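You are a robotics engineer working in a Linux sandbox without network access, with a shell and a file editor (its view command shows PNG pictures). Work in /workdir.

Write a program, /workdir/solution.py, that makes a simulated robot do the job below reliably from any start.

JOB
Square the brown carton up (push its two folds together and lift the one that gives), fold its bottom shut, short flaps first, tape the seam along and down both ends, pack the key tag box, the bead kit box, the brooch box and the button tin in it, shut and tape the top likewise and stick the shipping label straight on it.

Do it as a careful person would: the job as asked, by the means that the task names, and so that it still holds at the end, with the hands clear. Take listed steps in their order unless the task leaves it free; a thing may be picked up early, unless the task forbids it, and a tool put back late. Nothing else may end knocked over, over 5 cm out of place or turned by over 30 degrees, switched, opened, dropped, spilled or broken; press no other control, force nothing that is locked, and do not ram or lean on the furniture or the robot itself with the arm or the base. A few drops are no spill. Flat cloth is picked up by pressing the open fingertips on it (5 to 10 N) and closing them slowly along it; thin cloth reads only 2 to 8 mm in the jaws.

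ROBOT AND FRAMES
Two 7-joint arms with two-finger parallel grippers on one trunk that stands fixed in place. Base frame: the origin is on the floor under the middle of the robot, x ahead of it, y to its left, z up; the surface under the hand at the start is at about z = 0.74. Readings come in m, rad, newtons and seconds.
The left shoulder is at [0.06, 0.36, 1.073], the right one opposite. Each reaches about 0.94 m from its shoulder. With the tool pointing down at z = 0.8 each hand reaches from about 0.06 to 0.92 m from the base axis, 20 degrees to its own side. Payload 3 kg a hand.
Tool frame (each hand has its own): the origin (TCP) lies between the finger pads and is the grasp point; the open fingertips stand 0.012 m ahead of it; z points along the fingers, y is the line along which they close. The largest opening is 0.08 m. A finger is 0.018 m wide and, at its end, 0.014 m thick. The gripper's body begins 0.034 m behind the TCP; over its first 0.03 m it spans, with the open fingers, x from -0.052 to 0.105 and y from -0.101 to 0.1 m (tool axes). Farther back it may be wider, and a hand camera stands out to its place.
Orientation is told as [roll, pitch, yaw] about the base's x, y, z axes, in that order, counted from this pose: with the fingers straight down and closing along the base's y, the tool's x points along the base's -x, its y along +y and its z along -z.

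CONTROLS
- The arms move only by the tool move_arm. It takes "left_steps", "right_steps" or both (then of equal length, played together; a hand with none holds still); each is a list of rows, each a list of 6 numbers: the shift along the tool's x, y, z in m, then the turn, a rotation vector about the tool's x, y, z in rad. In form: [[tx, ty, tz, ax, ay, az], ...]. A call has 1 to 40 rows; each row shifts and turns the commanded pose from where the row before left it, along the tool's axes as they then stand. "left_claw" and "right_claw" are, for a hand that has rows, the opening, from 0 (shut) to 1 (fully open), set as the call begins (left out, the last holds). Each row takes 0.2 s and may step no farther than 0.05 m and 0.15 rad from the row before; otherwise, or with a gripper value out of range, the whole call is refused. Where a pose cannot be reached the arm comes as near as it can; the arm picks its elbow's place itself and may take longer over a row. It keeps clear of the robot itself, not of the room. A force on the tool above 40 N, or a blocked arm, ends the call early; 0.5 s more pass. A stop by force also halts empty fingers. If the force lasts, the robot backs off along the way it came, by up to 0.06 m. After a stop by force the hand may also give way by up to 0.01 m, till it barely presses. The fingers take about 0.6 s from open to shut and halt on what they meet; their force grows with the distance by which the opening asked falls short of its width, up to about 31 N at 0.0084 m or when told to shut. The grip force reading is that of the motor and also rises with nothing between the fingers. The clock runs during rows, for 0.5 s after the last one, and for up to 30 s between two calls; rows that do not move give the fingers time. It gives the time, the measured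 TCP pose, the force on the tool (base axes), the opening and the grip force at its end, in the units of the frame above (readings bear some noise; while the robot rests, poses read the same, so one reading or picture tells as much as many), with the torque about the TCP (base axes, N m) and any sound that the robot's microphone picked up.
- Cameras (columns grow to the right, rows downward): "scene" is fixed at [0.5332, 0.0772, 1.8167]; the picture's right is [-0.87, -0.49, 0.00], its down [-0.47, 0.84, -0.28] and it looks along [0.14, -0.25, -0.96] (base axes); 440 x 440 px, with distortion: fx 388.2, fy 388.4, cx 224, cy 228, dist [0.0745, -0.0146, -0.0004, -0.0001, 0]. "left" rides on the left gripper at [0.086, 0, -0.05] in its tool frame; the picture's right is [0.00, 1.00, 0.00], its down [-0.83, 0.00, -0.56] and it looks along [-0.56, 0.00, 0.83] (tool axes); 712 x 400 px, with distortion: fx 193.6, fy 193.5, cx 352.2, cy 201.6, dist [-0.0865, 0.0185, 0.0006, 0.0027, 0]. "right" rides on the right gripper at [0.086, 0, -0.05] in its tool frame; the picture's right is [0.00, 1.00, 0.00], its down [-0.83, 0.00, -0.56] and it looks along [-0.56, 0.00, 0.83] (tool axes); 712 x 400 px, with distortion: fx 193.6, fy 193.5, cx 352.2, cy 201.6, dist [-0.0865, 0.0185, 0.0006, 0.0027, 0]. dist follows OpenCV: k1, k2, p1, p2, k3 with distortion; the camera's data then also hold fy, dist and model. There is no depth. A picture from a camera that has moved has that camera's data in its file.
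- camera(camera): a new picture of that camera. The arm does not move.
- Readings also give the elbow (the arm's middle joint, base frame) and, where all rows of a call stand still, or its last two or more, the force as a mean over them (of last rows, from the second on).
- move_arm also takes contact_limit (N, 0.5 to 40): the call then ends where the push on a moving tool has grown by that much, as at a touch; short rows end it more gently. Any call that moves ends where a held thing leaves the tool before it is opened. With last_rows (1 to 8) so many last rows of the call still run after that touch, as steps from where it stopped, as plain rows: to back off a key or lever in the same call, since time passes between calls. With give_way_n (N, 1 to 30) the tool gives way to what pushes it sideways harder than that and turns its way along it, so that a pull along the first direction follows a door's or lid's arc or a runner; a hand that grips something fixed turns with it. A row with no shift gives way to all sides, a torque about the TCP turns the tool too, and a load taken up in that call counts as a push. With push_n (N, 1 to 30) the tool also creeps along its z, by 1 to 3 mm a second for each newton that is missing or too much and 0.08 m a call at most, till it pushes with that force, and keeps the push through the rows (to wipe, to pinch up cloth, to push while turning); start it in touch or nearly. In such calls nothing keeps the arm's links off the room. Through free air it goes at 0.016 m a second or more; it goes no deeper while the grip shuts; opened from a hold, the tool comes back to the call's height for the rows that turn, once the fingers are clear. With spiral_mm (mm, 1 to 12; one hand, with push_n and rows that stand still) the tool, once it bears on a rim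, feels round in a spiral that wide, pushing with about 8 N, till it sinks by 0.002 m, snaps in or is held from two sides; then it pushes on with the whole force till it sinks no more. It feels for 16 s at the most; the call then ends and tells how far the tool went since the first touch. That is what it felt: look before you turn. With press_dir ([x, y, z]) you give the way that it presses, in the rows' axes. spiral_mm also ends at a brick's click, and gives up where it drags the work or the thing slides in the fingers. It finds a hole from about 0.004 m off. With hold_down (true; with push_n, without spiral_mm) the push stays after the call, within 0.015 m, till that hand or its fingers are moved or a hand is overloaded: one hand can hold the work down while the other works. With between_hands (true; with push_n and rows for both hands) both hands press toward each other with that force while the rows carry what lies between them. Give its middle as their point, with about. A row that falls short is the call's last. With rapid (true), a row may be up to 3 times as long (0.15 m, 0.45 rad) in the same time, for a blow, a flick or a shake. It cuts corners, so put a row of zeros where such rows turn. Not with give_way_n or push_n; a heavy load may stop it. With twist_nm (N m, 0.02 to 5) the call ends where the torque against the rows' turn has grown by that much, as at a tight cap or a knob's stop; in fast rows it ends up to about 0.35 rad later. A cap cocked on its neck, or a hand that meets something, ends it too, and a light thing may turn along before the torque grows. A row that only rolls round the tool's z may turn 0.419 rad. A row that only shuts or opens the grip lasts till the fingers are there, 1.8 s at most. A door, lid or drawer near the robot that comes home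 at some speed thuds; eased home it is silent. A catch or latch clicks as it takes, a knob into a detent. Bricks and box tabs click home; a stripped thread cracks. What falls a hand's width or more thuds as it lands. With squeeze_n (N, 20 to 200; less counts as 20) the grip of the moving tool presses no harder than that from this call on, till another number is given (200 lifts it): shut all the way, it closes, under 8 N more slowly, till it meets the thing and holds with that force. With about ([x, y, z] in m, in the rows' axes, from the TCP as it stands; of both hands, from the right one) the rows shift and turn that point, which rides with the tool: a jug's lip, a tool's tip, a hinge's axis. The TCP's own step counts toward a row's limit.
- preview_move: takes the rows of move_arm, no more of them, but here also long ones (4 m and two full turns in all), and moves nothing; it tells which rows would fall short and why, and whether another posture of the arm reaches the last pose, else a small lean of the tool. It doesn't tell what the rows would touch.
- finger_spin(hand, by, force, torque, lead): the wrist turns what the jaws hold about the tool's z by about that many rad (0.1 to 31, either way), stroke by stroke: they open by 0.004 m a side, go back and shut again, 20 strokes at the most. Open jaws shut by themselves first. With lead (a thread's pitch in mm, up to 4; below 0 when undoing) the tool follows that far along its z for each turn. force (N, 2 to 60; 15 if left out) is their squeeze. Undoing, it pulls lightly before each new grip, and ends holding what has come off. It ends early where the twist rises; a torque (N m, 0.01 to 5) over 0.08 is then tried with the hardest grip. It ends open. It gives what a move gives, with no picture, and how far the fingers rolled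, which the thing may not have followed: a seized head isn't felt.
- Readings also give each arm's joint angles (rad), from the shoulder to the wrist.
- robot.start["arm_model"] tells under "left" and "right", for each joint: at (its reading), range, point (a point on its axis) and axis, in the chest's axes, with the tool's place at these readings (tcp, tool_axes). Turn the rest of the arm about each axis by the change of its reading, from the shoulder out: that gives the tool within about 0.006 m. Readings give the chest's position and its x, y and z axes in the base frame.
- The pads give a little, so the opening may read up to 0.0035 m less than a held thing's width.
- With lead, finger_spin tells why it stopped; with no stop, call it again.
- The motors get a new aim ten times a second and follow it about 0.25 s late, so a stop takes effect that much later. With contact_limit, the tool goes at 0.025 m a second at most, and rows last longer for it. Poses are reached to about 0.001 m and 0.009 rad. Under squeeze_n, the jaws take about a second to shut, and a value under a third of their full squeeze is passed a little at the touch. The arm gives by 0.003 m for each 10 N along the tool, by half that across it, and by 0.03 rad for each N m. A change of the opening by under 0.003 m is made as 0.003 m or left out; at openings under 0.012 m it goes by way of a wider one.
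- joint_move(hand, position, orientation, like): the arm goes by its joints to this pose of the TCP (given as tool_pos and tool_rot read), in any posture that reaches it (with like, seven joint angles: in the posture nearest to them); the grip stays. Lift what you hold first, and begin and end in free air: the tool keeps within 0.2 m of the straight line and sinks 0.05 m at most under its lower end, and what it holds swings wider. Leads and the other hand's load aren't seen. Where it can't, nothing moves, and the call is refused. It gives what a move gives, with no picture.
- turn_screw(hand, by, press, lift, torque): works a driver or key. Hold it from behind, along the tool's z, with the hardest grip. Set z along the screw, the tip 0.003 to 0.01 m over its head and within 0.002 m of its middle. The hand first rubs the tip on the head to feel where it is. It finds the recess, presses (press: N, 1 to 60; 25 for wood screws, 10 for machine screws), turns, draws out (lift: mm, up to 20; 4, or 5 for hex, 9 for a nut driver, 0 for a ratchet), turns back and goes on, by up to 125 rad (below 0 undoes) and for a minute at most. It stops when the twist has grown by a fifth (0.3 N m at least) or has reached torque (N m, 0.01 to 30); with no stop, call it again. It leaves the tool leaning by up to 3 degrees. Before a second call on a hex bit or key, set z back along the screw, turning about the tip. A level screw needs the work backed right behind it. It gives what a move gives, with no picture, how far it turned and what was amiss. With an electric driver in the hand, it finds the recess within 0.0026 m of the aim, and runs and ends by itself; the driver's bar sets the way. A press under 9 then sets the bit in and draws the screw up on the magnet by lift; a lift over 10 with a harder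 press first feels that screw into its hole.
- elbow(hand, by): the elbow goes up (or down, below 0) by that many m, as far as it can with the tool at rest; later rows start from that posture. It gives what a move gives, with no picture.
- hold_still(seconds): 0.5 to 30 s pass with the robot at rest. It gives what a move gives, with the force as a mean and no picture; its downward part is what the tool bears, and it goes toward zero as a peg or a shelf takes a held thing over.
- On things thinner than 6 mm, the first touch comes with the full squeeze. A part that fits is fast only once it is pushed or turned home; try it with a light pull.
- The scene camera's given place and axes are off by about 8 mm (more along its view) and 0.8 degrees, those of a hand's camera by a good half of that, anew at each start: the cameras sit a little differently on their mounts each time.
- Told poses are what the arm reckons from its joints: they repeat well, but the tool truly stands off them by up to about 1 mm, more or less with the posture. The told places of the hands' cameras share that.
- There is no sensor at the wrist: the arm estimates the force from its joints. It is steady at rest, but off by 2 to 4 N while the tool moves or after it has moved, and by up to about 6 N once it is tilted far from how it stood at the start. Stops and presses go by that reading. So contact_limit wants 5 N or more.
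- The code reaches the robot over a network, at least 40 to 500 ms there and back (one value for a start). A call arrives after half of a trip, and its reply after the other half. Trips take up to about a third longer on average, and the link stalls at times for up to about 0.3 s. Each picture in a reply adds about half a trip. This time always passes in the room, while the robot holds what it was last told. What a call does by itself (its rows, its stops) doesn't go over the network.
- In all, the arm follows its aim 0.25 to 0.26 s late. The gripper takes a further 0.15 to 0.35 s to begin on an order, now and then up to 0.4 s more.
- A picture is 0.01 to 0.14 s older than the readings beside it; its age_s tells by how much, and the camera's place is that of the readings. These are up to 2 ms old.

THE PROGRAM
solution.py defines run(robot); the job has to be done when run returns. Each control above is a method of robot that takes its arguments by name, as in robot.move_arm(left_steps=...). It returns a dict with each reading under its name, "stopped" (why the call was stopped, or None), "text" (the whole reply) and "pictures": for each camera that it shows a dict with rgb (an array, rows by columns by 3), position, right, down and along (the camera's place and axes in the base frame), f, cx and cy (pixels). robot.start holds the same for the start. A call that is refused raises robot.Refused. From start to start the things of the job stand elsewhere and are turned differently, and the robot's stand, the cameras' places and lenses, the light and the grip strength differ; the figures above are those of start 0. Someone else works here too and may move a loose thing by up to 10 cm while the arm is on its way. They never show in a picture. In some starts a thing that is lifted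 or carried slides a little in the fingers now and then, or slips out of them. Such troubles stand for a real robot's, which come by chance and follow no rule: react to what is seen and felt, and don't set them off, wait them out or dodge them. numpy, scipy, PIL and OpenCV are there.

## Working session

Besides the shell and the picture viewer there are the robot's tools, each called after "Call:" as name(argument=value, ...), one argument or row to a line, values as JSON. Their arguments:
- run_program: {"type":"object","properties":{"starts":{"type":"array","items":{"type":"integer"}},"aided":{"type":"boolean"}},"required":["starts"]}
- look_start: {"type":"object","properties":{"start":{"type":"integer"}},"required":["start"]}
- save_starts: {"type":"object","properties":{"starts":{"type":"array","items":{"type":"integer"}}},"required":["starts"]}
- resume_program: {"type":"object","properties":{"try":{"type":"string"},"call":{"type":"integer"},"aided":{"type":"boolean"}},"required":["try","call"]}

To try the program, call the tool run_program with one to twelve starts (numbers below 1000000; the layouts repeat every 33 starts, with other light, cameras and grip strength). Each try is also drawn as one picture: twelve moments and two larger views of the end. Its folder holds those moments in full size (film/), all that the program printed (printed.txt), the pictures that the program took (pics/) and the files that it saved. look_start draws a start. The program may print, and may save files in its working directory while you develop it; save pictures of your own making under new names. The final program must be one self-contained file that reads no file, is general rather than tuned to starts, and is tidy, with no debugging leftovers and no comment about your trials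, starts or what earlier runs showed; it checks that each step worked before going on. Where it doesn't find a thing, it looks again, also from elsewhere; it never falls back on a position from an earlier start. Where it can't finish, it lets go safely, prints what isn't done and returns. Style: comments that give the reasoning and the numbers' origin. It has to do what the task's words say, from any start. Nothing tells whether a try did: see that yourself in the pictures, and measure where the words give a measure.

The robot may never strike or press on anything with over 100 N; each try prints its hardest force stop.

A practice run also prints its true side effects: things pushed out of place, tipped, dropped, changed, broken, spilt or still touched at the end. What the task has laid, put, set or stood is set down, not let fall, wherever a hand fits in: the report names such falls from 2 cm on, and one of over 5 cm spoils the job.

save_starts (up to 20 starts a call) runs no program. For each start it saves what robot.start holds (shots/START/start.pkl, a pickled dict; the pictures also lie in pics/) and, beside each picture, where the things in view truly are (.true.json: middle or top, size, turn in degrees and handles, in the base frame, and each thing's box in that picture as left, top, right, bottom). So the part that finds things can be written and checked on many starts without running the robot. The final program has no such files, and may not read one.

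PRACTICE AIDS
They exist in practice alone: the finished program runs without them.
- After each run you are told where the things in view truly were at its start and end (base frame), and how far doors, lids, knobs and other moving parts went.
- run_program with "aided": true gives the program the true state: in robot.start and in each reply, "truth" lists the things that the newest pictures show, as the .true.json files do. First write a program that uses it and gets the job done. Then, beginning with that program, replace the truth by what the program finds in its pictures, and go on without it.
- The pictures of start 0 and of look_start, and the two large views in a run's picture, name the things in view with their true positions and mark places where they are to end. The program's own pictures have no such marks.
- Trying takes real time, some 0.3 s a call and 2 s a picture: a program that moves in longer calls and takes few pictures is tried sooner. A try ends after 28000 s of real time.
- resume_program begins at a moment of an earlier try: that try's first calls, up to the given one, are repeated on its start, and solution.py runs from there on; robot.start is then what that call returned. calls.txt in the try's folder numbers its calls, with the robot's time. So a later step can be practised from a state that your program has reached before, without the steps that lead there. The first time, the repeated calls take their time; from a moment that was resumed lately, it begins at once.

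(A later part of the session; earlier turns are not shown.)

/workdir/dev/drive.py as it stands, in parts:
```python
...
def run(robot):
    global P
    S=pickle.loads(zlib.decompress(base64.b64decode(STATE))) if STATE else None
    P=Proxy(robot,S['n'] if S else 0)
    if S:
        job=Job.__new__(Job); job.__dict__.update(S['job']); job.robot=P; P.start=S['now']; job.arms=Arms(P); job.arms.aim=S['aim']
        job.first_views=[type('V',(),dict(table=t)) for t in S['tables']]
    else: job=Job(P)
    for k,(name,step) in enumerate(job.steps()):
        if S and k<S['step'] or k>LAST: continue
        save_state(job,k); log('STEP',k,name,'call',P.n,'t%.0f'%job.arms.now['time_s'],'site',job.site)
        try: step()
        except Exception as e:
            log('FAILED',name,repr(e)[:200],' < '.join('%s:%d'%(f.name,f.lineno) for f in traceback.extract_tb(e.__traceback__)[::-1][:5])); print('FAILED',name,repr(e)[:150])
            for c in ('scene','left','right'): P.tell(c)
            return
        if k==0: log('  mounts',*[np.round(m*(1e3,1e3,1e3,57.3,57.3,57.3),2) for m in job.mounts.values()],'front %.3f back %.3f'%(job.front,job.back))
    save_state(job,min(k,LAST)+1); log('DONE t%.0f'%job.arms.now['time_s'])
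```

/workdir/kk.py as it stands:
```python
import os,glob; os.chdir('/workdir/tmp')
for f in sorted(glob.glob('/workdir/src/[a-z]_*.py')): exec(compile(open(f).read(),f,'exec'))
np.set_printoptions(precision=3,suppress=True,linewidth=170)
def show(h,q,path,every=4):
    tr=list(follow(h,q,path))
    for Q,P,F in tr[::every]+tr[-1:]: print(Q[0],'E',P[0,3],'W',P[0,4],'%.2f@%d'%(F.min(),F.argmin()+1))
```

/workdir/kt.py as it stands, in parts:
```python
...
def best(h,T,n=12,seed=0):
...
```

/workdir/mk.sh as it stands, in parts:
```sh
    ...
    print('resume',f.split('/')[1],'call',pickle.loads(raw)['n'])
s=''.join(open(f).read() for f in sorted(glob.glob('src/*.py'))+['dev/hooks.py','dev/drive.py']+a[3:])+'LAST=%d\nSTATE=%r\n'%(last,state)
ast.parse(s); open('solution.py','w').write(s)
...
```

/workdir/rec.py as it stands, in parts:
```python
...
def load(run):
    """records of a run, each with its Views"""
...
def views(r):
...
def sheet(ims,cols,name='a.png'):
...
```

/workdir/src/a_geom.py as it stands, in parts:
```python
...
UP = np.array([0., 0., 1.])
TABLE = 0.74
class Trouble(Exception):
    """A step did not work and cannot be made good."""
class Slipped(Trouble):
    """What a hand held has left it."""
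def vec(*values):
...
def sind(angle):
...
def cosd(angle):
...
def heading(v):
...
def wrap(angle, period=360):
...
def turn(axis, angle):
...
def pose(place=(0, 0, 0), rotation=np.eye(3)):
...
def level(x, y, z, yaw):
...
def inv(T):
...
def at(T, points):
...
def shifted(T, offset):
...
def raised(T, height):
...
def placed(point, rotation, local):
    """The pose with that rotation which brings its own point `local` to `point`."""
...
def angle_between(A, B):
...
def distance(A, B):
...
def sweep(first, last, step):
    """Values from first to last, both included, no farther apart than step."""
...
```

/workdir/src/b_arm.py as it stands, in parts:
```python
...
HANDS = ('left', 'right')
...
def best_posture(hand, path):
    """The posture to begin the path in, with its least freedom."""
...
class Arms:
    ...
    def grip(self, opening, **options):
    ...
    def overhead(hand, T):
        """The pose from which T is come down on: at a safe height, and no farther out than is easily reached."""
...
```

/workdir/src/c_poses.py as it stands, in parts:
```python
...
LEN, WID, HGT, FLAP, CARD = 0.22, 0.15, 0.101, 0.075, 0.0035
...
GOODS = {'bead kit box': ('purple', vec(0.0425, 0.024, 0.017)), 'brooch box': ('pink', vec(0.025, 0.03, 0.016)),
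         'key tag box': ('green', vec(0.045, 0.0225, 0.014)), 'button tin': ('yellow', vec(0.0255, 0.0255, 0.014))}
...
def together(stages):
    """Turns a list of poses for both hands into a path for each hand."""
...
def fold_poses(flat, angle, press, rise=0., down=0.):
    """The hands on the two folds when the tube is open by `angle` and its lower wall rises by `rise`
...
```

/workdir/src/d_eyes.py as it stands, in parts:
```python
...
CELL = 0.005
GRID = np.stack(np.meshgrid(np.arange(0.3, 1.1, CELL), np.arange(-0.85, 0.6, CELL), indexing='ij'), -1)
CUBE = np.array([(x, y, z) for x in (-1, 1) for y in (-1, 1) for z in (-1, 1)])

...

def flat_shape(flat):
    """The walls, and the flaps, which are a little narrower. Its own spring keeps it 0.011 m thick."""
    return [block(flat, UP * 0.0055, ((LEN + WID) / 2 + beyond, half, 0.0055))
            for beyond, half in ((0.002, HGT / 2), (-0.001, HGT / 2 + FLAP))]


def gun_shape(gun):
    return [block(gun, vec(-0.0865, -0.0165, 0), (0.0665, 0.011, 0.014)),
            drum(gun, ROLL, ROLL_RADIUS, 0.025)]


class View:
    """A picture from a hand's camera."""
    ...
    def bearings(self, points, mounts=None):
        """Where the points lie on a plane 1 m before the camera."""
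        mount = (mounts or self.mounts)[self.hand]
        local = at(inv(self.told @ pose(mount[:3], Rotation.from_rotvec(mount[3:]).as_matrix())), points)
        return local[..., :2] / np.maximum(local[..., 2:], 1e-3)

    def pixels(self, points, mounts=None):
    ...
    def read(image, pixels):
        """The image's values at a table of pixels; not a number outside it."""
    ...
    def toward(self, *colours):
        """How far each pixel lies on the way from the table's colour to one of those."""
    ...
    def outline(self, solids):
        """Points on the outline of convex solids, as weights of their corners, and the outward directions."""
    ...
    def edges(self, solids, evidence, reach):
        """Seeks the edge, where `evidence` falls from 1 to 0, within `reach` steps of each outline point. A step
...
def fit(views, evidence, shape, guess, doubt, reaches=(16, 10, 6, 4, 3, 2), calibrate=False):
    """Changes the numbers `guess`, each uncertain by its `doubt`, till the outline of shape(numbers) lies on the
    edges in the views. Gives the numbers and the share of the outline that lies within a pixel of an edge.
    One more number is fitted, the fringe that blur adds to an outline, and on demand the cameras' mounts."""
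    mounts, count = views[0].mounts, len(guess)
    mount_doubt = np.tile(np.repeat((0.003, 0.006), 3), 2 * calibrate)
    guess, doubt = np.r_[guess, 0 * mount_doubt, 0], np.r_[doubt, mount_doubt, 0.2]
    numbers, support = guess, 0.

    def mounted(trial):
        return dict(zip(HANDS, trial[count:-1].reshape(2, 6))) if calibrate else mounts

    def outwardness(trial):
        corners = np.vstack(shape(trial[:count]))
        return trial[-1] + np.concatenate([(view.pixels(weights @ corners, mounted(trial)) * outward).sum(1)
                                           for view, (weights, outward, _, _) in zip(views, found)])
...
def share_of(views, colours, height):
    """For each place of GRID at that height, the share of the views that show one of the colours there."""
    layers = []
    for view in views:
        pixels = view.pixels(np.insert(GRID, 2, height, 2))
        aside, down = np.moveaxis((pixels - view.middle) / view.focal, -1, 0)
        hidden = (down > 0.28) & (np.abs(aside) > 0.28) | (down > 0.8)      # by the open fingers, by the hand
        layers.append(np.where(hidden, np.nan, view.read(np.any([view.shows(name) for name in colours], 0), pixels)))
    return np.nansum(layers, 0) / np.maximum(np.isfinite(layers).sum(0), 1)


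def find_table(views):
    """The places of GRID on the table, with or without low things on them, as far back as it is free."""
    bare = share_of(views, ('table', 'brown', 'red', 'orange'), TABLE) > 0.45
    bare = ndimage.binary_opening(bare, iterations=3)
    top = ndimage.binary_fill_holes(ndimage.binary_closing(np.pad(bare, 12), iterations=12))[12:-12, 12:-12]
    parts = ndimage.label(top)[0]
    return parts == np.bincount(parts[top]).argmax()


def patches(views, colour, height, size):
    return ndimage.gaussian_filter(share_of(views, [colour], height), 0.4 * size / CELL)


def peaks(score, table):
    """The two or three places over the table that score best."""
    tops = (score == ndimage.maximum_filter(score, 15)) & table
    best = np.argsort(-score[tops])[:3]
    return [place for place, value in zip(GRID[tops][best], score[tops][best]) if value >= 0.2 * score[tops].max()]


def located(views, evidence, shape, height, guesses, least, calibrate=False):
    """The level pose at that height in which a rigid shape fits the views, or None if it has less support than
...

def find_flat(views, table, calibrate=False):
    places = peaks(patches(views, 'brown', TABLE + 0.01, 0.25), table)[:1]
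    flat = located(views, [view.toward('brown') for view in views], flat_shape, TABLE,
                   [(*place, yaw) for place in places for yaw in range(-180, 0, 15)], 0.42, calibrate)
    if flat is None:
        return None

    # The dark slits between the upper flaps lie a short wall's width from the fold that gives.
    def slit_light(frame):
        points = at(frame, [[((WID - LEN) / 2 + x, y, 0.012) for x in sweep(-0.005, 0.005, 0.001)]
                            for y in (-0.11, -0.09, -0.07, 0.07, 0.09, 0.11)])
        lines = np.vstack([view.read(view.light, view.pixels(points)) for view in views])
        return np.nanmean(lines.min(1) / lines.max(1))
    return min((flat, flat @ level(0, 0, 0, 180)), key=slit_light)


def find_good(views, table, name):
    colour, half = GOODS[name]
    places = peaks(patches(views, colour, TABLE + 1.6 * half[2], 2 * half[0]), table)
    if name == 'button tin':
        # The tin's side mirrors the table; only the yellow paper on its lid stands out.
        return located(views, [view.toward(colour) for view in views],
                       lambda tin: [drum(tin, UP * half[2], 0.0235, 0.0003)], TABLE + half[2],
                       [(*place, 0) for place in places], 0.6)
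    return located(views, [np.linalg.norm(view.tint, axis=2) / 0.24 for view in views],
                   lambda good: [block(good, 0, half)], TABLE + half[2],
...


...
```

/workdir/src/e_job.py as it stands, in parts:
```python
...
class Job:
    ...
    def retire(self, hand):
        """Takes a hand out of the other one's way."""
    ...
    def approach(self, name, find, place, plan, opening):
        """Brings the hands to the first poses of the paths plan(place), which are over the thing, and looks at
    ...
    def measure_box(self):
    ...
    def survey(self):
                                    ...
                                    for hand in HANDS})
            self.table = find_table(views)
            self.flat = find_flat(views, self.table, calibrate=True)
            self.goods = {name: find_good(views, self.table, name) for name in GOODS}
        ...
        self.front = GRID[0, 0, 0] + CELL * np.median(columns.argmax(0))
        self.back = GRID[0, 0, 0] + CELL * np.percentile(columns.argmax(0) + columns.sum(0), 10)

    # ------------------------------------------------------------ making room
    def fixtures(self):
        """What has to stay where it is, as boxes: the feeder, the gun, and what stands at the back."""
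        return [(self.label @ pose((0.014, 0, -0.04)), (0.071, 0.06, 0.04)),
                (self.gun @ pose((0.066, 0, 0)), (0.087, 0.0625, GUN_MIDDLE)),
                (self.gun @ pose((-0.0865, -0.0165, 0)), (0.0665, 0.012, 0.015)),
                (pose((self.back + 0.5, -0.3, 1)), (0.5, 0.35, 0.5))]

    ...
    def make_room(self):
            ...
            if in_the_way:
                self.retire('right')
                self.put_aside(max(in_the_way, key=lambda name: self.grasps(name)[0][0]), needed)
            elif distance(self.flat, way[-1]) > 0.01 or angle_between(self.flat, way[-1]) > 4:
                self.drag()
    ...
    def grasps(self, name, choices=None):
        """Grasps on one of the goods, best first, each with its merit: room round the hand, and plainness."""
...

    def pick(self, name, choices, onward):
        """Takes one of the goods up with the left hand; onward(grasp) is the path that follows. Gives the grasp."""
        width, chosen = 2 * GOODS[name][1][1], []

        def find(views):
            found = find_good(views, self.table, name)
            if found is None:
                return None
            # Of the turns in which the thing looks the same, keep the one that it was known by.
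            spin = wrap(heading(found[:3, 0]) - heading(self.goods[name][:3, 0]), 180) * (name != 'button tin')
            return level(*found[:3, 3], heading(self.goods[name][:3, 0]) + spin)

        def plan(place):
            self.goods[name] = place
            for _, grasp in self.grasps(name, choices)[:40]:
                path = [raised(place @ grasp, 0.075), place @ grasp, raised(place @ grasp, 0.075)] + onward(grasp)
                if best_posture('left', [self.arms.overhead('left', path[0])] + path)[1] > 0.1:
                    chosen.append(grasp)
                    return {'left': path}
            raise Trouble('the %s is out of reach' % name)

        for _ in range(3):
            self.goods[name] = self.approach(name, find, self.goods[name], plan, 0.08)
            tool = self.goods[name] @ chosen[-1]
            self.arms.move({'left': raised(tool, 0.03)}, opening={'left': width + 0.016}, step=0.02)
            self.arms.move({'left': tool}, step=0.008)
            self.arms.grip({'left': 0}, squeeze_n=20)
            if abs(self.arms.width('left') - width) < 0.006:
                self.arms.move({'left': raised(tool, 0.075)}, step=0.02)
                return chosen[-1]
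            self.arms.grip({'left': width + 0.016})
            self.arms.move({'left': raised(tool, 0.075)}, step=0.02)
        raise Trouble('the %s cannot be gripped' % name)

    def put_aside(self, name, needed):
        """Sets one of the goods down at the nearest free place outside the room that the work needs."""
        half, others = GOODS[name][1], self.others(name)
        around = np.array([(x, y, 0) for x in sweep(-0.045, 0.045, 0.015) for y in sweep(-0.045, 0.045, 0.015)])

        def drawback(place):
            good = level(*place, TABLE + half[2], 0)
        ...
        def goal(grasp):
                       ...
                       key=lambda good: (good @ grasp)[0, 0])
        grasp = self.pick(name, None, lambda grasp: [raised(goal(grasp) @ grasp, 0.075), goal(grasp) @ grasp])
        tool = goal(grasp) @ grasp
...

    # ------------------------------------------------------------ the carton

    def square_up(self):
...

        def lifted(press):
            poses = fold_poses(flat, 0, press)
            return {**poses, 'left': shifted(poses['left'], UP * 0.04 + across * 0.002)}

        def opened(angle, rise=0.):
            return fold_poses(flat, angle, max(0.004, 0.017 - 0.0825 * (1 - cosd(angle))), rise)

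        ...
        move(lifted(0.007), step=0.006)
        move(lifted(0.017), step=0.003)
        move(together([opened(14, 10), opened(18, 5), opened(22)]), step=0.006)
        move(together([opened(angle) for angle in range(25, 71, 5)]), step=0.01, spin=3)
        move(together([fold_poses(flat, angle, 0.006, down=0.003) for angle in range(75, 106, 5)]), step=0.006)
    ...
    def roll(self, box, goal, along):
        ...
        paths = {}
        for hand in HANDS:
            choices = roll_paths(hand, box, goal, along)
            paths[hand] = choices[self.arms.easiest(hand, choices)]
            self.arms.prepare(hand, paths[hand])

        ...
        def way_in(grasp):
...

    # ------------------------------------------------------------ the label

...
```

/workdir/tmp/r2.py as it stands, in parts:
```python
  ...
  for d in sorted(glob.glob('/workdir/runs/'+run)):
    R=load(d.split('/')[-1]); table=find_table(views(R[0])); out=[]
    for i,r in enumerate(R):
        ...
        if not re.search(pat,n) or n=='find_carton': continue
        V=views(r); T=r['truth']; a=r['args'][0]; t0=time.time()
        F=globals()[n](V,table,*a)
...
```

View /workdir/tmp/a.png

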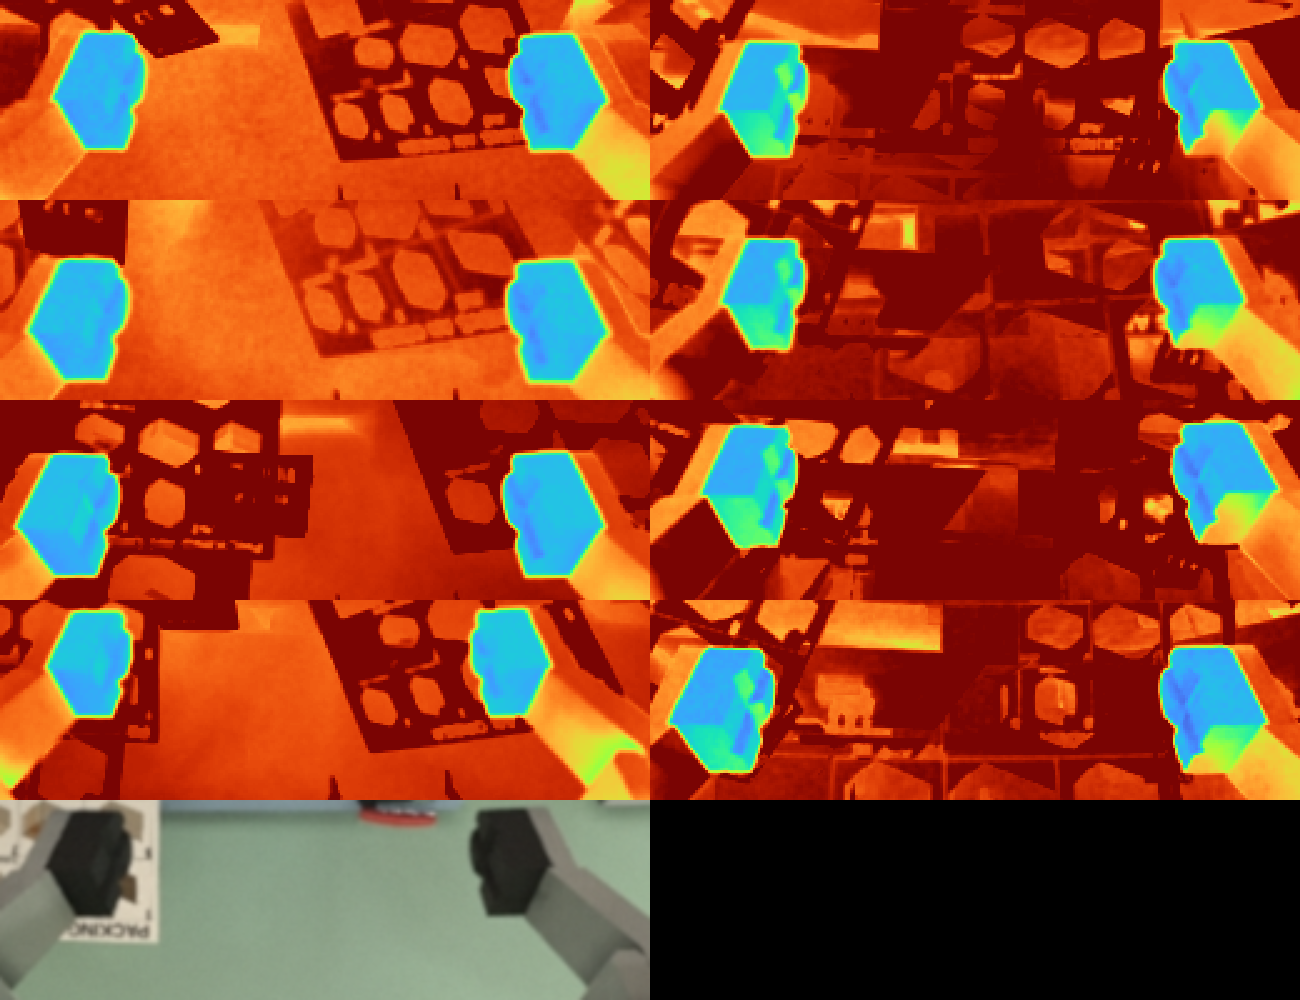

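```bash
cd /workdir && cat > tmp/r5.py <<'EOF'
exec(open('/workdir/rec.py').read())
def pads(light,v):
    out=[]
    for x0 in (225,400):
        roi=light[235:335,x0:x0+85]; dark=ndimage.binary_opening(roi<np.percentile(roi,6)*1.45,iterations=2)
        lab=ndimage.label(dark)[0]; r,c=np.nonzero(lab==np.bincount(lab[dark]).argmax())
        out.append((x0+(c.max() if x0<300 else c.min()),235+r.min(),len(r)))
    K=np.array([[v.focal[0],0,v.middle[0]],[0,v.focal[1],v.middle[1]],[0,0,1]])
    b=cv2.undistortPoints(np.array(out,float)[:,None,:2].copy(),K,np.array(v.lens))[:,0]
    Z=0.08/(b[1,0]-b[0,0]); return np.r_[Z*b.mean(0),Z,Z*(b[1,1]-b[0,1])]*1000,[o[2] for o in out]
A=[]
for i in range(33):
    S=pickle.load(open(f'/workdir/shots/{i}/start.pkl','rb'))
    for h in HANDS:
        v=View(h,S['pictures'][h],{}); m,n=pads(v.light,v); A.append(np.r_[m,n])
A=np.array(A); ok=(abs(A[:,3])<1.5)&(A[:,4:].max(1)<1600)&(A[:,4:].min(1)>700)
print(ok.sum(),A[ok].mean(0),A[ok].std(0),np.median(A,0)); print(A[~ok])
for s in (0,4,9,13):
    R=load('094_start%d'%s); r=R[0]; V=views(r)
    for h in HANDS:
        W=[v for v in V if v.hand==h]; L=[v.light for v in W]
        print(s,h,*pads(np.median(L,0),W[0]),*pads(np.max(L,0),W[0]),r['mounts'][h][:3]*1000)
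EOF
python3 tmp/r5.py
```

```text
Traceback (most recent call last):
  File "/workdir/tmp/r5.py", line 15, in <module>
    v=View(h,S['pictures'][h],{}); m,n=pads(v.light,v); A.append(np.r_[m,n])
  File "/workdir/src/d_eyes.py", line 61, in __init__
    seen = self.read(colours, self.pixels(np.insert(GRID[52:110, 50:250], 2, TABLE, 2))).reshape(-1, 3)
                              ~~~~~~~~~~~^^^^^^^^^^^^^^^^^^^^^^^^^^^^^^^^^^^^^^^^^^^^^^
  File "/workdir/src/d_eyes.py", line 73, in pixels
    x, y = np.moveaxis(self.bearings(points, mounts), -1, 0)
                       ~~~~~~~~~~~~~^^^^^^^^^^^^^^^^
  File "/workdir/src/d_eyes.py", line 68, in bearings
    mount = (mounts or self.mounts)[self.hand]
            ~~~~~~~~~~~~~~~~~~~~~~~^^^^^^^^^^^
KeyError: 'left'
```

```bash
cd /workdir && sed -i "s/S\['pictures'\]\[h\],{})/S['pictures'][h],{h:np.zeros(6)})/" tmp/r5.py && python3 tmp/r5.py
```

```text
48 [  -0.422   32.787  101.883    0.07  1243.562 1278.292] [  2.647   2.778   4.947   0.656 147.606 157.013] [   0.435   32.164  101.82     0.097 1284.5   1301.   ]
[[   1.142   33.826  111.006   -8.985 1116.    1775.   ]
 [  12.481   31.933  121.991    8.628 1844.    1367.   ]
 [   2.848   31.094   95.865   -0.027 1736.    1121.   ]
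 [  10.565   34.817  130.513   11.91  1710.    1274.   ]
 [   3.601   26.361  105.744  -15.717 1051.    1807.   ]
 [   3.05    32.254   93.937    0.488 1471.    1628.   ]
 [   2.41    31.123   98.463    1.537 1382.    1444.   ]
 [   3.75    40.205   92.845   -1.003 1561.    1630.   ]
 [  -2.46    28.971   94.557  -12.907 1701.    2349.   ]
 [   3.783   23.854  102.193  -11.913 1247.    2016.   ]
 [   5.474   21.897  105.94     6.756 1232.    1200.   ]
 [   0.213   34.65    90.806    0.33  1719.    1779.   ]
 [   0.653   23.845  102.191   11.833 1511.    1330.   ]
 [   1.278   28.093  112.998    3.517 1072.    1000.   ]
 [   2.801   25.435   98.662  -16.299 1833.    2286.   ]
 [  -0.743   26.235  108.87    14.295 2218.    1347.   ]
 [  -4.081   31.167  115.291  -14.941 1113.    1941.   ]
 [  -1.126   32.596  103.217   -1.842 1159.    1207.   ]]
0 left [  1.392  33.464 102.495   0.459] [1171, 1239] [  1.392  33.464 102.495   0.459] [1162, 1226] [-1.564  0.274  0.294]
0 right [  3.393  36.091 104.577  -0.016] [1079, 1001] [  3.393  36.091 104.577  -0.016] [908, 915] [-4.706 -2.305 -5.002]
4 left [-0.548 37.624 97.399  0.326] [1294, 1328] [-0.817 37.867 98.044  0.317] [1290, 1311] [ 3.531 -4.884  4.893]
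4 right [  2.027  36.289 106.861  -0.072] [1001, 941] [  2.027  36.289 106.861  -0.072] [961, 808] [-5.608 -3.252 -6.627]
9 left [-1.873 35.837 96.816 -0.779] [1377, 1392] [-1.873 35.837 96.816 -0.779] [1367, 1373] [ 3.98  -0.734  1.166]
9 right [ 3.213 30.28  99.177 -0.544] [1250, 1161] [ 3.207 30.542 99.164 -1.076] [833, 1021] [0.784 2.389 0.617]
13 left [ -4.414  30.648 110.213  -0.851] [990, 962] [ -4.414  30.648 110.213  -0.851] [993, 951] [ 5.495 -1.111 -6.817]
13 right [-0.552 34.597 96.271 -0.707] [1383, 1222] [-0.81  34.561 96.917 -0.198] [1068, 1138] [ 0.688 -1.04   3.238]
```

```bash
cd /workdir && python3 - <<'EOF'
s=open('src/d_eyes.py').read()
s=s.replace("""CUBE = np.array(""","""PADS = vec(0, 0.0325, 0.1018)           # the middle between the open fingers' pads in a rightly set camera's frame
CUBE = np.array(""")
s=s.replace("""        local = at(inv(self.told @ pose(mount[:3], Rotation.from_rotvec(mount[3:]).as_matrix())), points)
""","""        local = at(inv(self.told @ placed(PADS + mount[:3], Rotation.from_rotvec(mount[3:]).as_matrix(), PADS)), points)
""")
s=s.replace("""    mount_doubt = np.tile(np.repeat((0.003, 0.006), 3), 2 * calibrate)
    guess, doubt = np.r_[guess, 0 * mount_doubt, 0], np.r_[doubt, mount_doubt, 0.2]
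""","""    if calibrate:
        guess, doubt = np.r_[(guess, *mounts.values())], np.r_[doubt, np.tile(np.repeat((0.0002, 0.006), 3), 2)]
    guess, doubt = np.r_[guess, 0], np.r_[doubt, 0.2]
""")
old=s[s.index("def find_table(views):"):s.index("def patches(")]
new='''def camera_shift(views):
    """How far the camera of these views sits off its told place. What is dark in all of them is the pads of the
    open fingers, 0.08 m apart; their inner and upper edges give the middle between them."""
    light, view, corners = np.max([view.light for view in views], 0), views[0], []
    for side in (-1, 1):
        left, top = (view.middle + (88 * side - 42, 35)).astype(int)
        window = light[top:top + 100, left:left + 85]
        parts = ndimage.label(ndimage.binary_opening(window < 1.45 * np.percentile(window, 6), iterations=2))[0]
        rows, columns = np.nonzero(parts == np.bincount(parts[parts > 0], minlength=1).argmax())
        corners.append((left + side * (side * columns).min(), top + rows.min()))
    rays = cv2.undistortPoints(((corners - view.middle) / view.focal)[:, None], np.eye(3), np.array(view.lens))[:, 0]
    shift = PADS - 0.08 / (rays[1, 0] - rays[0, 0]) * np.r_[rays.mean(0), 1]
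    return shift if np.linalg.norm(shift) < 0.018 and abs(rays[1, 1] - rays[0, 1]) < 0.02 else np.zeros(3)


def largest(mask):
    parts = ndimage.label(mask)[0]
    return parts == np.bincount(parts[mask], minlength=2)[1:].argmax() + 1


def find_table(views):
    """The places of GRID on the table."""
    bare = largest(ndimage.binary_opening(share_of(views, ['table'], TABLE) > 0.45, iterations=3))
    hull = cv2.convexHull(np.argwhere(bare)[:, ::-1].astype(np.int32))
    return cv2.fillConvexPoly(np.zeros(bare.shape, np.uint8), hull, 1) > 0


def find_leaflet(views, table):
    """The room that the leaflet takes, as a box, if there is one. All views agree on white along its foot."""
    foot = GRID[largest((share_of(views, ['white'], TABLE) > 0.85) & ndimage.binary_erosion(table, iterations=4))]
    if len(foot) < 100:
        return []
    low, high = foot.min(0), foot.max(0)
    frame = pose((low[0], (low[1] + high[1]) / 2, TABLE), turn((0, 1, 0), 15))      # it leans back
    return [(frame @ pose((0.15, 0, 0.2)), (0.15, (high[1] - low[1]) / 2, 0.25))]


'''
s=s.replace(old,new)
s=s.replace("""        parts = ndimage.label(ndimage.binary_opening(window < 1.45 * np.percentile(window, 6), iterations=2))[0]
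        rows, columns = np.nonzero(parts == np.bincount(parts[parts > 0], minlength=1).argmax())
""","""        rows, columns = np.nonzero(largest(ndimage.binary_opening(window < 1.45 * np.percentile(window, 6), iterations=2)))
""")
s=s.replace("""def peaks(score, table):
    \"\"\"The two or three places over the table that score best.\"\"\"
    tops = (score == ndimage.maximum_filter(score, 15)) & table
""","""def peaks(score, region):
    \"\"\"The two or three places that score best in the region or up to 0.04 m outside it.\"\"\"
    tops = (score == ndimage.maximum_filter(score, 15)) & ndimage.binary_dilation(region, iterations=8)
""")
open('src/d_eyes.py','w').write(s)

s=open('src/e_job.py').read()
s=s.replace("""            self.table = find_table(views)
""","""            for hand in HANDS:
                self.mounts[hand] = np.r_[camera_shift([view for view in views if view.hand == hand]), 0, 0, 0]
            self.table = find_table(views)
""")
s=s.replace("""        self.back = GRID[0, 0, 0] + CELL * np.percentile(columns.argmax(0) + columns.sum(0), 10)
""","""        self.leaflet = find_leaflet(views, self.table)
""")
s=s.replace("""(0.0665, 0.012, 0.015)),
                (pose((self.back + 0.5, -0.3, 1)), (0.5, 0.35, 0.5))]""","""(0.0665, 0.012, 0.015))] + self.leaflet""")
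s=s.replace("the feeder, the gun, and what stands at the back.","the feeder, the gun and the leaflet.")
open('src/e_job.py','w').write(s)
s=open('dev/drive.py').read()
s=s.replace("'front %.3f back %.3f'%(job.front,job.back)","'front %.3f'%job.front,*[np.round(np.r_[at(F,(-.15,0,-.2))[:2],h[1]],3) for F,h in job.leaflet]")
open('dev/drive.py','w').write(s)
s=open('tmp/r2.py').read()
s=s.replace("table=find_table(views(R[0])); out=[]","""out=[]; V0=views(R[0]); M=V0[0].mounts
    for h in HANDS: M[h]=np.r_[camera_shift([v for v in V0 if v.hand==h]),0,0,0]
    table=find_table(V0); find_flat(V0,table,True); print([np.round(m*(1e3,1e3,1e3,57.3,57.3,57.3),2) for m in M.values()],[np.round(np.r_[at(F,(-.15,0,-.2))[:2],h[1]],3) for F,h in find_leaflet(V0,table)])""").replace("V=views(r); T=","r['mounts']=M; V=views(r); T=")
open('tmp/r2.py','w').write(s)
EOF
python3 tmp/r2.py find '094*'
```

```text
[array([-1.43, -0.95, -0.63, -0.4 ,  0.21, -0.17]), array([-3.41, -3.55, -2.92,  0.07,  0.59, -0.07])] [array([ 0.97 , -0.372,  0.213])]
094_start0 0 brow(8) 0.3 0.1 0.6 s0.73 | 1 kit(8) 0.6 0.6 -0.1 s0.80 | 2 broo(8) 1.6 1.7 -0.1 s0.91 | 3 tag(8) 1.2 2.1 -0.1 s0.91 | 4 butt(8) 0.5 1.6 -0.0 s0.94 | 5 tape(8) 0.6 1.3 1.4 s0.71 | 6 ship(8) 0.9 1.4 -0.4 s0.78 | 7 butt(1) -0.2 2.0 0.0 s1.00 | 8 kit(1) -1.2 1.0 -0.2 s0.99 | 9 tag(1) -0.5 0.5 0.1 s0.73 | 10 broo(1) -0.4 1.5 0.1 s1.00 | 11 brow(2) 0.8 1.8 -0.0 s0.51 | 12 brow(2) 2.1 0.5 0.5 s0.48 | 13 brow(2) 2.0 0.3 0.2 s0.49 | 14 brow(2) 1.6 0.8 0.7 s0.47 | 15 brow(2) -0.2 1.5 1.5 s0.40
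[array([ 4.43,  1.84, -8.37,  0.  ,  0.55,  0.41]), array([ 0.73, -1.9 ,  4.62, -0.73,  0.22,  0.34])] [array([ 0.95, -0.28,  0.21])]
094_start13 0 brow(8) -1.4 0.1 0.2 s0.73 | 1 kit(8) -1.6 1.8 1.1 s0.55 | 2 broo(8) 0.2 -0.3 1.3 s0.61 | 3 tag(8) 0.7 -0.8 -0.1 s0.50 | 4 butt(8) 0.5 -0.4 0.0 s0.72 | 5 tape(8) -1.1 2.3 1.2 s0.66 | 6 ship(8) -0.5 0.1 -0.2 s0.61 | 7 butt(1) -0.3 0.4 0.0 s1.00 | 8 broo(1) 0.4 0.2 0.5 s1.00 | 9 broo(1) 0.3 -1.0 0.3 s1.00 | 10 broo(1) 0.0 -2.4 1.2 s1.00
[array([ 0.97, -5.38,  3.81,  0.06,  0.41, -0.23]), array([-2.18, -3.75, -5.19, -0.31,  0.95, -0.1 ])] [array([ 0.905, -0.347,  0.188])]
094_start4 0 brow(8) -0.2 1.0 0.6 s0.74 | 1 kit(8) 0.6 -0.3 0.9 s0.75 | 2 broo(8) 0.6 -0.5 0.8 s0.68 | 3 tag(8) -0.1 -0.5 -0.2 s0.60 | 4 butt(8) 0.4 0.1 0.0 s0.72 | 5 tape(8) -0.7 2.9 0.6 s0.62 | 6 ship(8) 0.6 0.3 -0.2 s0.58 | 7 butt(1) -0.7 0.2 0.0 s1.00
[array([ 1.93, -3.26,  4.77, -0.2 , -0.1 ,  0.31]), array([-3.1 ,  1.99,  2.6 ,  0.38,  0.47,  0.34])] [array([ 0.955, -0.117,  0.213])]
094_start9 0 brow(8) 1.3 0.4 -0.9 s0.79 | 1 kit(8) 0.7 1.0 -1.2 s0.73 | 2 broo(8) 1.7 0.6 0.1 s0.68 | 3 tag(8) 1.0 1.8 0.5 s0.77 | 4 butt(8) 0.4 1.4 0.0 s0.97 | 5 tape(8) -2.1 1.6 0.9 s0.68 | 6 ship(8) -1.0 1.0 -0.4 s0.78 | 7 butt(1) -0.6 0.6 0.0 s1.00 | 8 kit(1) 0.2 1.1 -0.3 s1.00 | 9 broo(1) 0.5 0.5 0.4 s1.00 | 10 broo(1) 0.7 1.1 0.0 s1.00 | 11 broo(1) 1.1 0.4 0.2 s1.00 | 12 brow(2) 4.7 1.4 -0.5 s0.51 | 13 brow(2) 0.6 0.3 0.1 s0.79 | 14 brow(2) -2.3 -1.6 -0.1 s0.56 | 15 brow(2) -0.5 -0.1 0.6 s0.76 | 16 brow(2) 2.9 0.9 0.2 s0.54 | 17 brow(2) -1.8 0.7 0.1 s0.77 | 18 brow(2) -2.0 2.7 -0.7 s0.47
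```

```bash
cd /workdir && python3 - <<'EOF'
s=open('src/d_eyes.py').read()
s=s.replace("""    foot = GRID[largest((share_of(views, ['white'], TABLE) > 0.85) & ndimage.binary_erosion(table, iterations=4))]
    if len(foot) < 100:
""","""    white = (share_of(views, ['white'], TABLE) > 0.75) & ndimage.binary_erosion(table, iterations=4)
    foot = GRID[ndimage.binary_opening(white, np.ones((2, 20)))]        # longer than any label on the goods
    if not len(foot):
""")
open('src/d_eyes.py','w').write(s)
EOF
cat > tmp/r6.py <<'EOF'
exec(open('/workdir/rec.py').read())
ims=[]
for s in (4,9,13,0):
    R=load('094_start%d'%s); V0=views(R[0]); M=V0[0].mounts
    for h in HANDS: M[h]=np.r_[camera_shift([v for v in V0 if v.hand==h]),0,0,0]
    table=find_table(V0); find_flat(V0,table,True); print([np.round(np.r_[at(F,(-.15,0,-.2))[:2],h[1]],3) for F,h in find_leaflet(V0,table)])
for r in (R[11],R[12],R[15]):
    r['mounts']=M; V=views(r); F=find_flat(V,table)
    for v,f in zip(V,r['files']):
        im=np.array(Image.open(f).convert('RGB')); solids=flat_shape(F)
        w,o,off,n=v.edges(solids,v.toward('brown'),2)
        for p in v.pixels(v.outline(solids)[0]@np.vstack(solids)): cv2.circle(im,tuple(np.clip(p+.5,-99,999).astype(int)),1,(255,0,0),-1)
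        for p,e in zip(v.pixels(w@np.vstack(solids)),off): cv2.circle(im,tuple((p+.5).astype(int)),1,(0,255,0) if abs(e)<1 else (255,255,0),-1)
        ims.append(im)
sheet(ims,2)
EOF
python3 tmp/r6.py
```

```text
[array([ 0.82 , -0.315,  0.225])]
[array([ 0.965, -0.112,  0.208])]
[array([ 0.95 , -0.277,  0.208])]
[array([ 0.975, -0.37 ,  0.21 ])]
```

View /workdir/tmp/a.png

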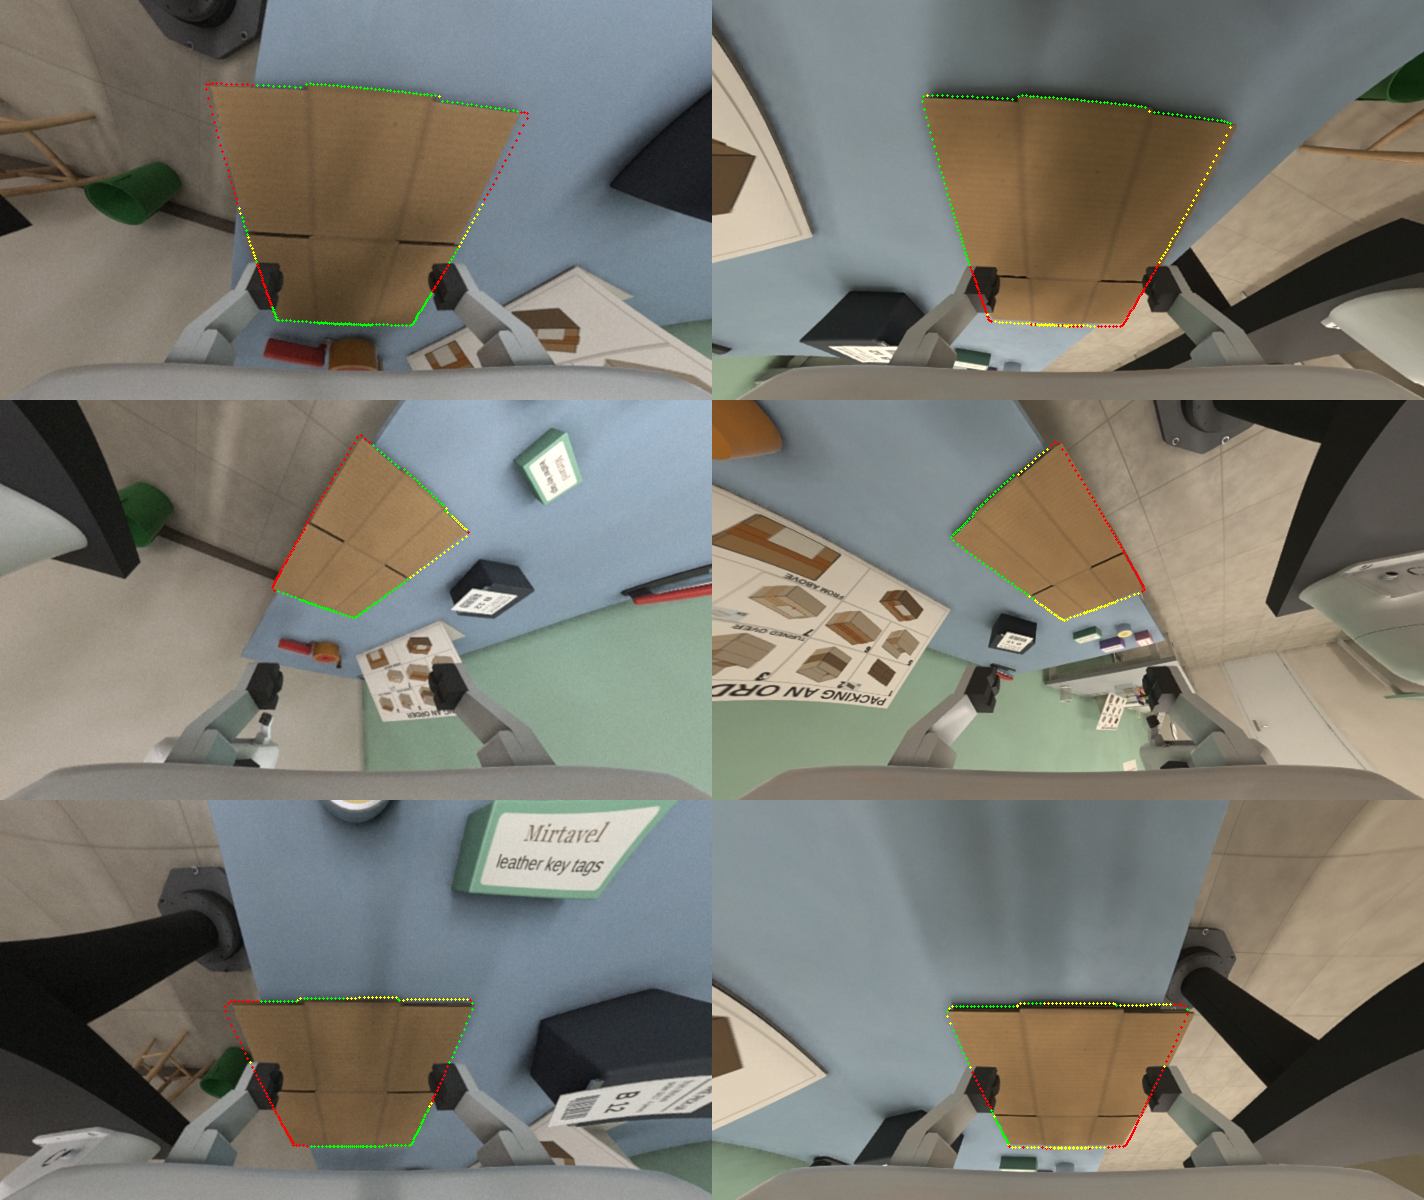

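```bash
cd /workdir && python3 - <<'EOF'
s=open('src/d_eyes.py').read()
old=s[s.index("def flat_shape(flat):"):s.index("def gun_shape")]
new='''def flat_shape(flat):
    """The walls, and the flaps, which are a little narrower. It rests 2 degrees open, which lifts the right fold."""
    fold, crease, gap = (LEN + WID) / 2, (LEN - WID) / 2, WID * sind(2)
    return [at(flat, [(x, y, z) for y in (-half, half) for x, z in (
        (-fold - beyond, 0), (-fold - beyond, 2 * CARD), (-crease, 2 * CARD + gap), (fold + beyond, 2 * CARD + gap),
        (fold + beyond, gap), (crease, 0))]) for beyond, half in ((0.002, HGT / 2), (-0.001, HGT / 2 + FLAP))]


'''
s=s.replace(old,new)
old=s[s.index("def find_flat("):s.index("def find_good")]
new='''def find_flat(views, table, calibrate=False):
    evidence = [view.toward('brown') for view in views]
    places = peaks(patches(views, 'brown', TABLE + 0.01, 0.25), table)[:1]
    flat = located(views, evidence, flat_shape, TABLE,
                   [(*place, yaw) for place in places for yaw in range(-180, 0, 15)], 0.15)
    if flat is None:
        return None

    # The dark slits between the upper flaps lie a short wall's width from the fold that gives.
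    def slit_light(frame):
        points = at(frame, [[((WID - LEN) / 2 + x, y, 0.012) for x in sweep(-0.008, 0.008, 0.001)]
                            for y in (-0.11, -0.09, -0.07, 0.07, 0.09, 0.11)])
        lines = np.vstack([view.read(view.light, view.pixels(points)) for view in views])
        return np.nanmean(lines.min(1) / lines.max(1))
    flat = min((flat, flat @ level(0, 0, 0, 180)), key=slit_light)
    return located(views, evidence, flat_shape, TABLE, [(*flat[:2, 3], heading(flat[:3, 0]))], 0.3, calibrate)


'''
s=s.replace(old,new)
s=s.replace("""        hidden = (down > 0.28) & (np.abs(aside) > 0.28) | (down > 0.8)      # by the open fingers, by the hand
""","""        hidden = (down > 0.28) & (np.abs(aside) > 0.28) | (down > 0.8)      # by the open fingers, by the hand
        hidden |= np.linalg.norm(GRID - view.told[:2, 3], axis=2) > 0.65     # too far off to tell
""")
open('src/d_eyes.py','w').write(s)

s=open('src/e_job.py').read()
s=s.replace("distance(self.flat, way[-1]) > 0.01 or angle_between(self.flat, way[-1]) > 4","distance(self.flat, way[-1]) > 0.015 or angle_between(self.flat, way[-1]) > 6")
s=s.replace("""        def lifted(press):
            poses = fold_poses(flat, 0, press)
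            return {**poses, 'left': shifted(poses['left'], UP * 0.04 + across * 0.002)}
""","""        def lifted(press):
            poses = fold_poses(flat, 0, press)
            return {**poses, 'left': shifted(poses['left'], UP * 0.04 + across * 0.002)}
""")
s=s.replace("max(0.004, 0.017 - 0.0825 * (1 - cosd(angle)))","np.interp(angle, (14, 35), (0.009, 0.004))")
s=s.replace("""        move(lifted(0.017), step=0.003)
        move(together([opened(14, 10), opened(18, 5), opened(22)]), step=0.006)
""","""        # The arms give way, so 0.012 m on each side are about 25 N. Near its dead centre the tube needs time.
        move(lifted(0.012), step=0.001, dwell=12)
        move(together([opened(14, 10), opened(18, 5), opened(22)]), step=0.004)
""")
old=s[s.index("    def pick(self"):s.index("    def put_aside")]
new='''    def pick(self, name, choices, onward):
        """Takes one of the goods up with the left hand; onward(grasp) is the path that follows. Gives the grasp."""
        width, chosen = 2 * GOODS[name][1][1], []

        def find(views):
            found = find_good(views, self.table, name)
            if found is None:
                return None
            # Of the turns in which the thing looks the same, keep the one that it was known by.
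            spin = wrap(heading(found[:3, 0]) - heading(self.goods[name][:3, 0]), 180) * (name != 'button tin')
            return level(*found[:3, 3], heading(self.goods[name][:3, 0]) + spin)

        def plan(place):
            self.goods[name] = place
            for _, grasp in self.grasps(name, choices)[:40]:
                path = [raised(place @ grasp, 0.075), place @ grasp, raised(place @ grasp, 0.075)] + onward(grasp)
                if best_posture('left', [self.arms.overhead('left', path[0])] + path)[1] > 0.1:
                    chosen.append(grasp)
                    return {'left': path}
            raise Trouble('the %s is out of reach' % name)

        self.goods[name] = self.approach(name, find, self.goods[name], plan, 0.08)
        tool = self.goods[name] @ chosen[-1]
        self.arms.move({'left': raised(tool, 0.03)}, opening={'left': width + 0.016}, step=0.02)
        self.arms.move({'left': tool}, step=0.008)
        self.arms.grip({'left': 0}, squeeze_n=20)
        if abs(self.arms.width('left') - width) > 0.006:
            raise Slipped('the %s is not in the hand' % name)
        self.arms.move({'left': raised(tool, 0.06)}, step=0.015)
        return chosen[-1]

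    def fetch(self, name, choices, onward, deliver):
        """Picks one of the goods and has deliver(grasp) set it down. What slips out is looked for and taken anew."""
        for _ in range(5):
            try:
                return deliver(self.pick(name, choices, onward))
            except Slipped:
                tool = self.arms.aim['left']
                self.arms.grip({'left': 2 * GOODS[name][1][1] + 0.016})
                self.arms.move({'left': raised(tool, 0.06)}, step=0.02)
                self.goods[name] = pose((*tool[:2, 3], self.goods[name][2, 3]), self.goods[name][:3, :3])
        raise Trouble('the %s does not stay in the hand' % name)

'''
s=s.replace(old,new)
old=s[s.index("        grasp = self.pick(name, None, lambda grasp"):s.index("    # ------------------------------------------------------------ the carton")]
new='''
        def deliver(grasp):
            tool = goal(grasp) @ grasp
            self.arms.move({'left': [raised(tool, 0.06), raised(tool, 0.02)]}, step=0.03)
            self.arms.move({'left': tool}, step=0.007)
            self.arms.grip({'left': 2 * half[1] + 0.016})
            self.arms.move({'left': raised(tool, 0.06)}, step=0.02)
            self.goods[name] = goal(grasp)
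        self.fetch(name, None, lambda grasp: [raised(goal(grasp) @ grasp, 0.06), goal(grasp) @ grasp], deliver)

'''
s=s.replace(old,new)
old=s[s.index("        self.retire('right')\n        grasp = self.pick(name, [(offset"):s.index("    # ------------------------------------------------------------ the label")]
new='''
        def deliver(grasp):
            way, move = way_in(grasp), self.arms.move
            move({'left': [raised(self.arms.aim['left'], way[0][2, 3] - self.arms.aim['left'][2, 3])] + way[:2]}, step=0.03)
            move({'left': way[2:]}, step=0.01, contact_limit=8)
            self.arms.grip({'left': 2 * GOODS[name][1][1] + 0.014})
            move({'left': [raised(self.arms.aim['left'], 0.015), raised(way[2], 0.015), way[1]]}, step=0.015)
        self.retire('right')
        self.fetch(name, [(offset, 0.012, lean, 0)], way_in, deliver)
        del self.goods[name]
        self.measure_box()

'''
s=s.replace(old,new)
open('src/e_job.py','w').write(s)
EOF
python3 tmp/r2.py flat '094*' | grep -v array; ./mk.sh 5
```

```text
094_start0 0 brow(8) -0.6 -0.6 -0.2 s0.80 | 11 brow(2) -1.8 -0.0 0.0 s0.57 | 12 brow(2) 0.8 -0.9 0.2 s0.66 | 13 brow(2) 1.7 -0.2 0.1 s0.58 | 14 brow(2) 0.3 -0.7 0.4 s0.63 | 15 brow(2) -0.2 -0.6 0.7 s0.64
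094_start13 0 brow(8) -1.7 -0.4 -0.0 s0.86
094_start4 0 brow(8) -0.9 0.9 0.2 s0.77
094_start9 0 brow(8) 0.4 0.7 -0.6 s0.85 | 12 brow(2) -1.7 0.3 -0.7 s0.64 | 13 brow(2) -0.4 1.0 -0.0 s0.79 | 14 brow(2) -1.9 -1.1 -0.1 s0.55 | 15 brow(2) -0.7 0.4 0.6 s0.80 | 16 brow(2) 1.4 0.8 0.5 s0.53 | 17 brow(2) -1.8 1.2 0.1 s0.84 | 18 brow(2) -2.3 1.9 0.0 s0.77
```

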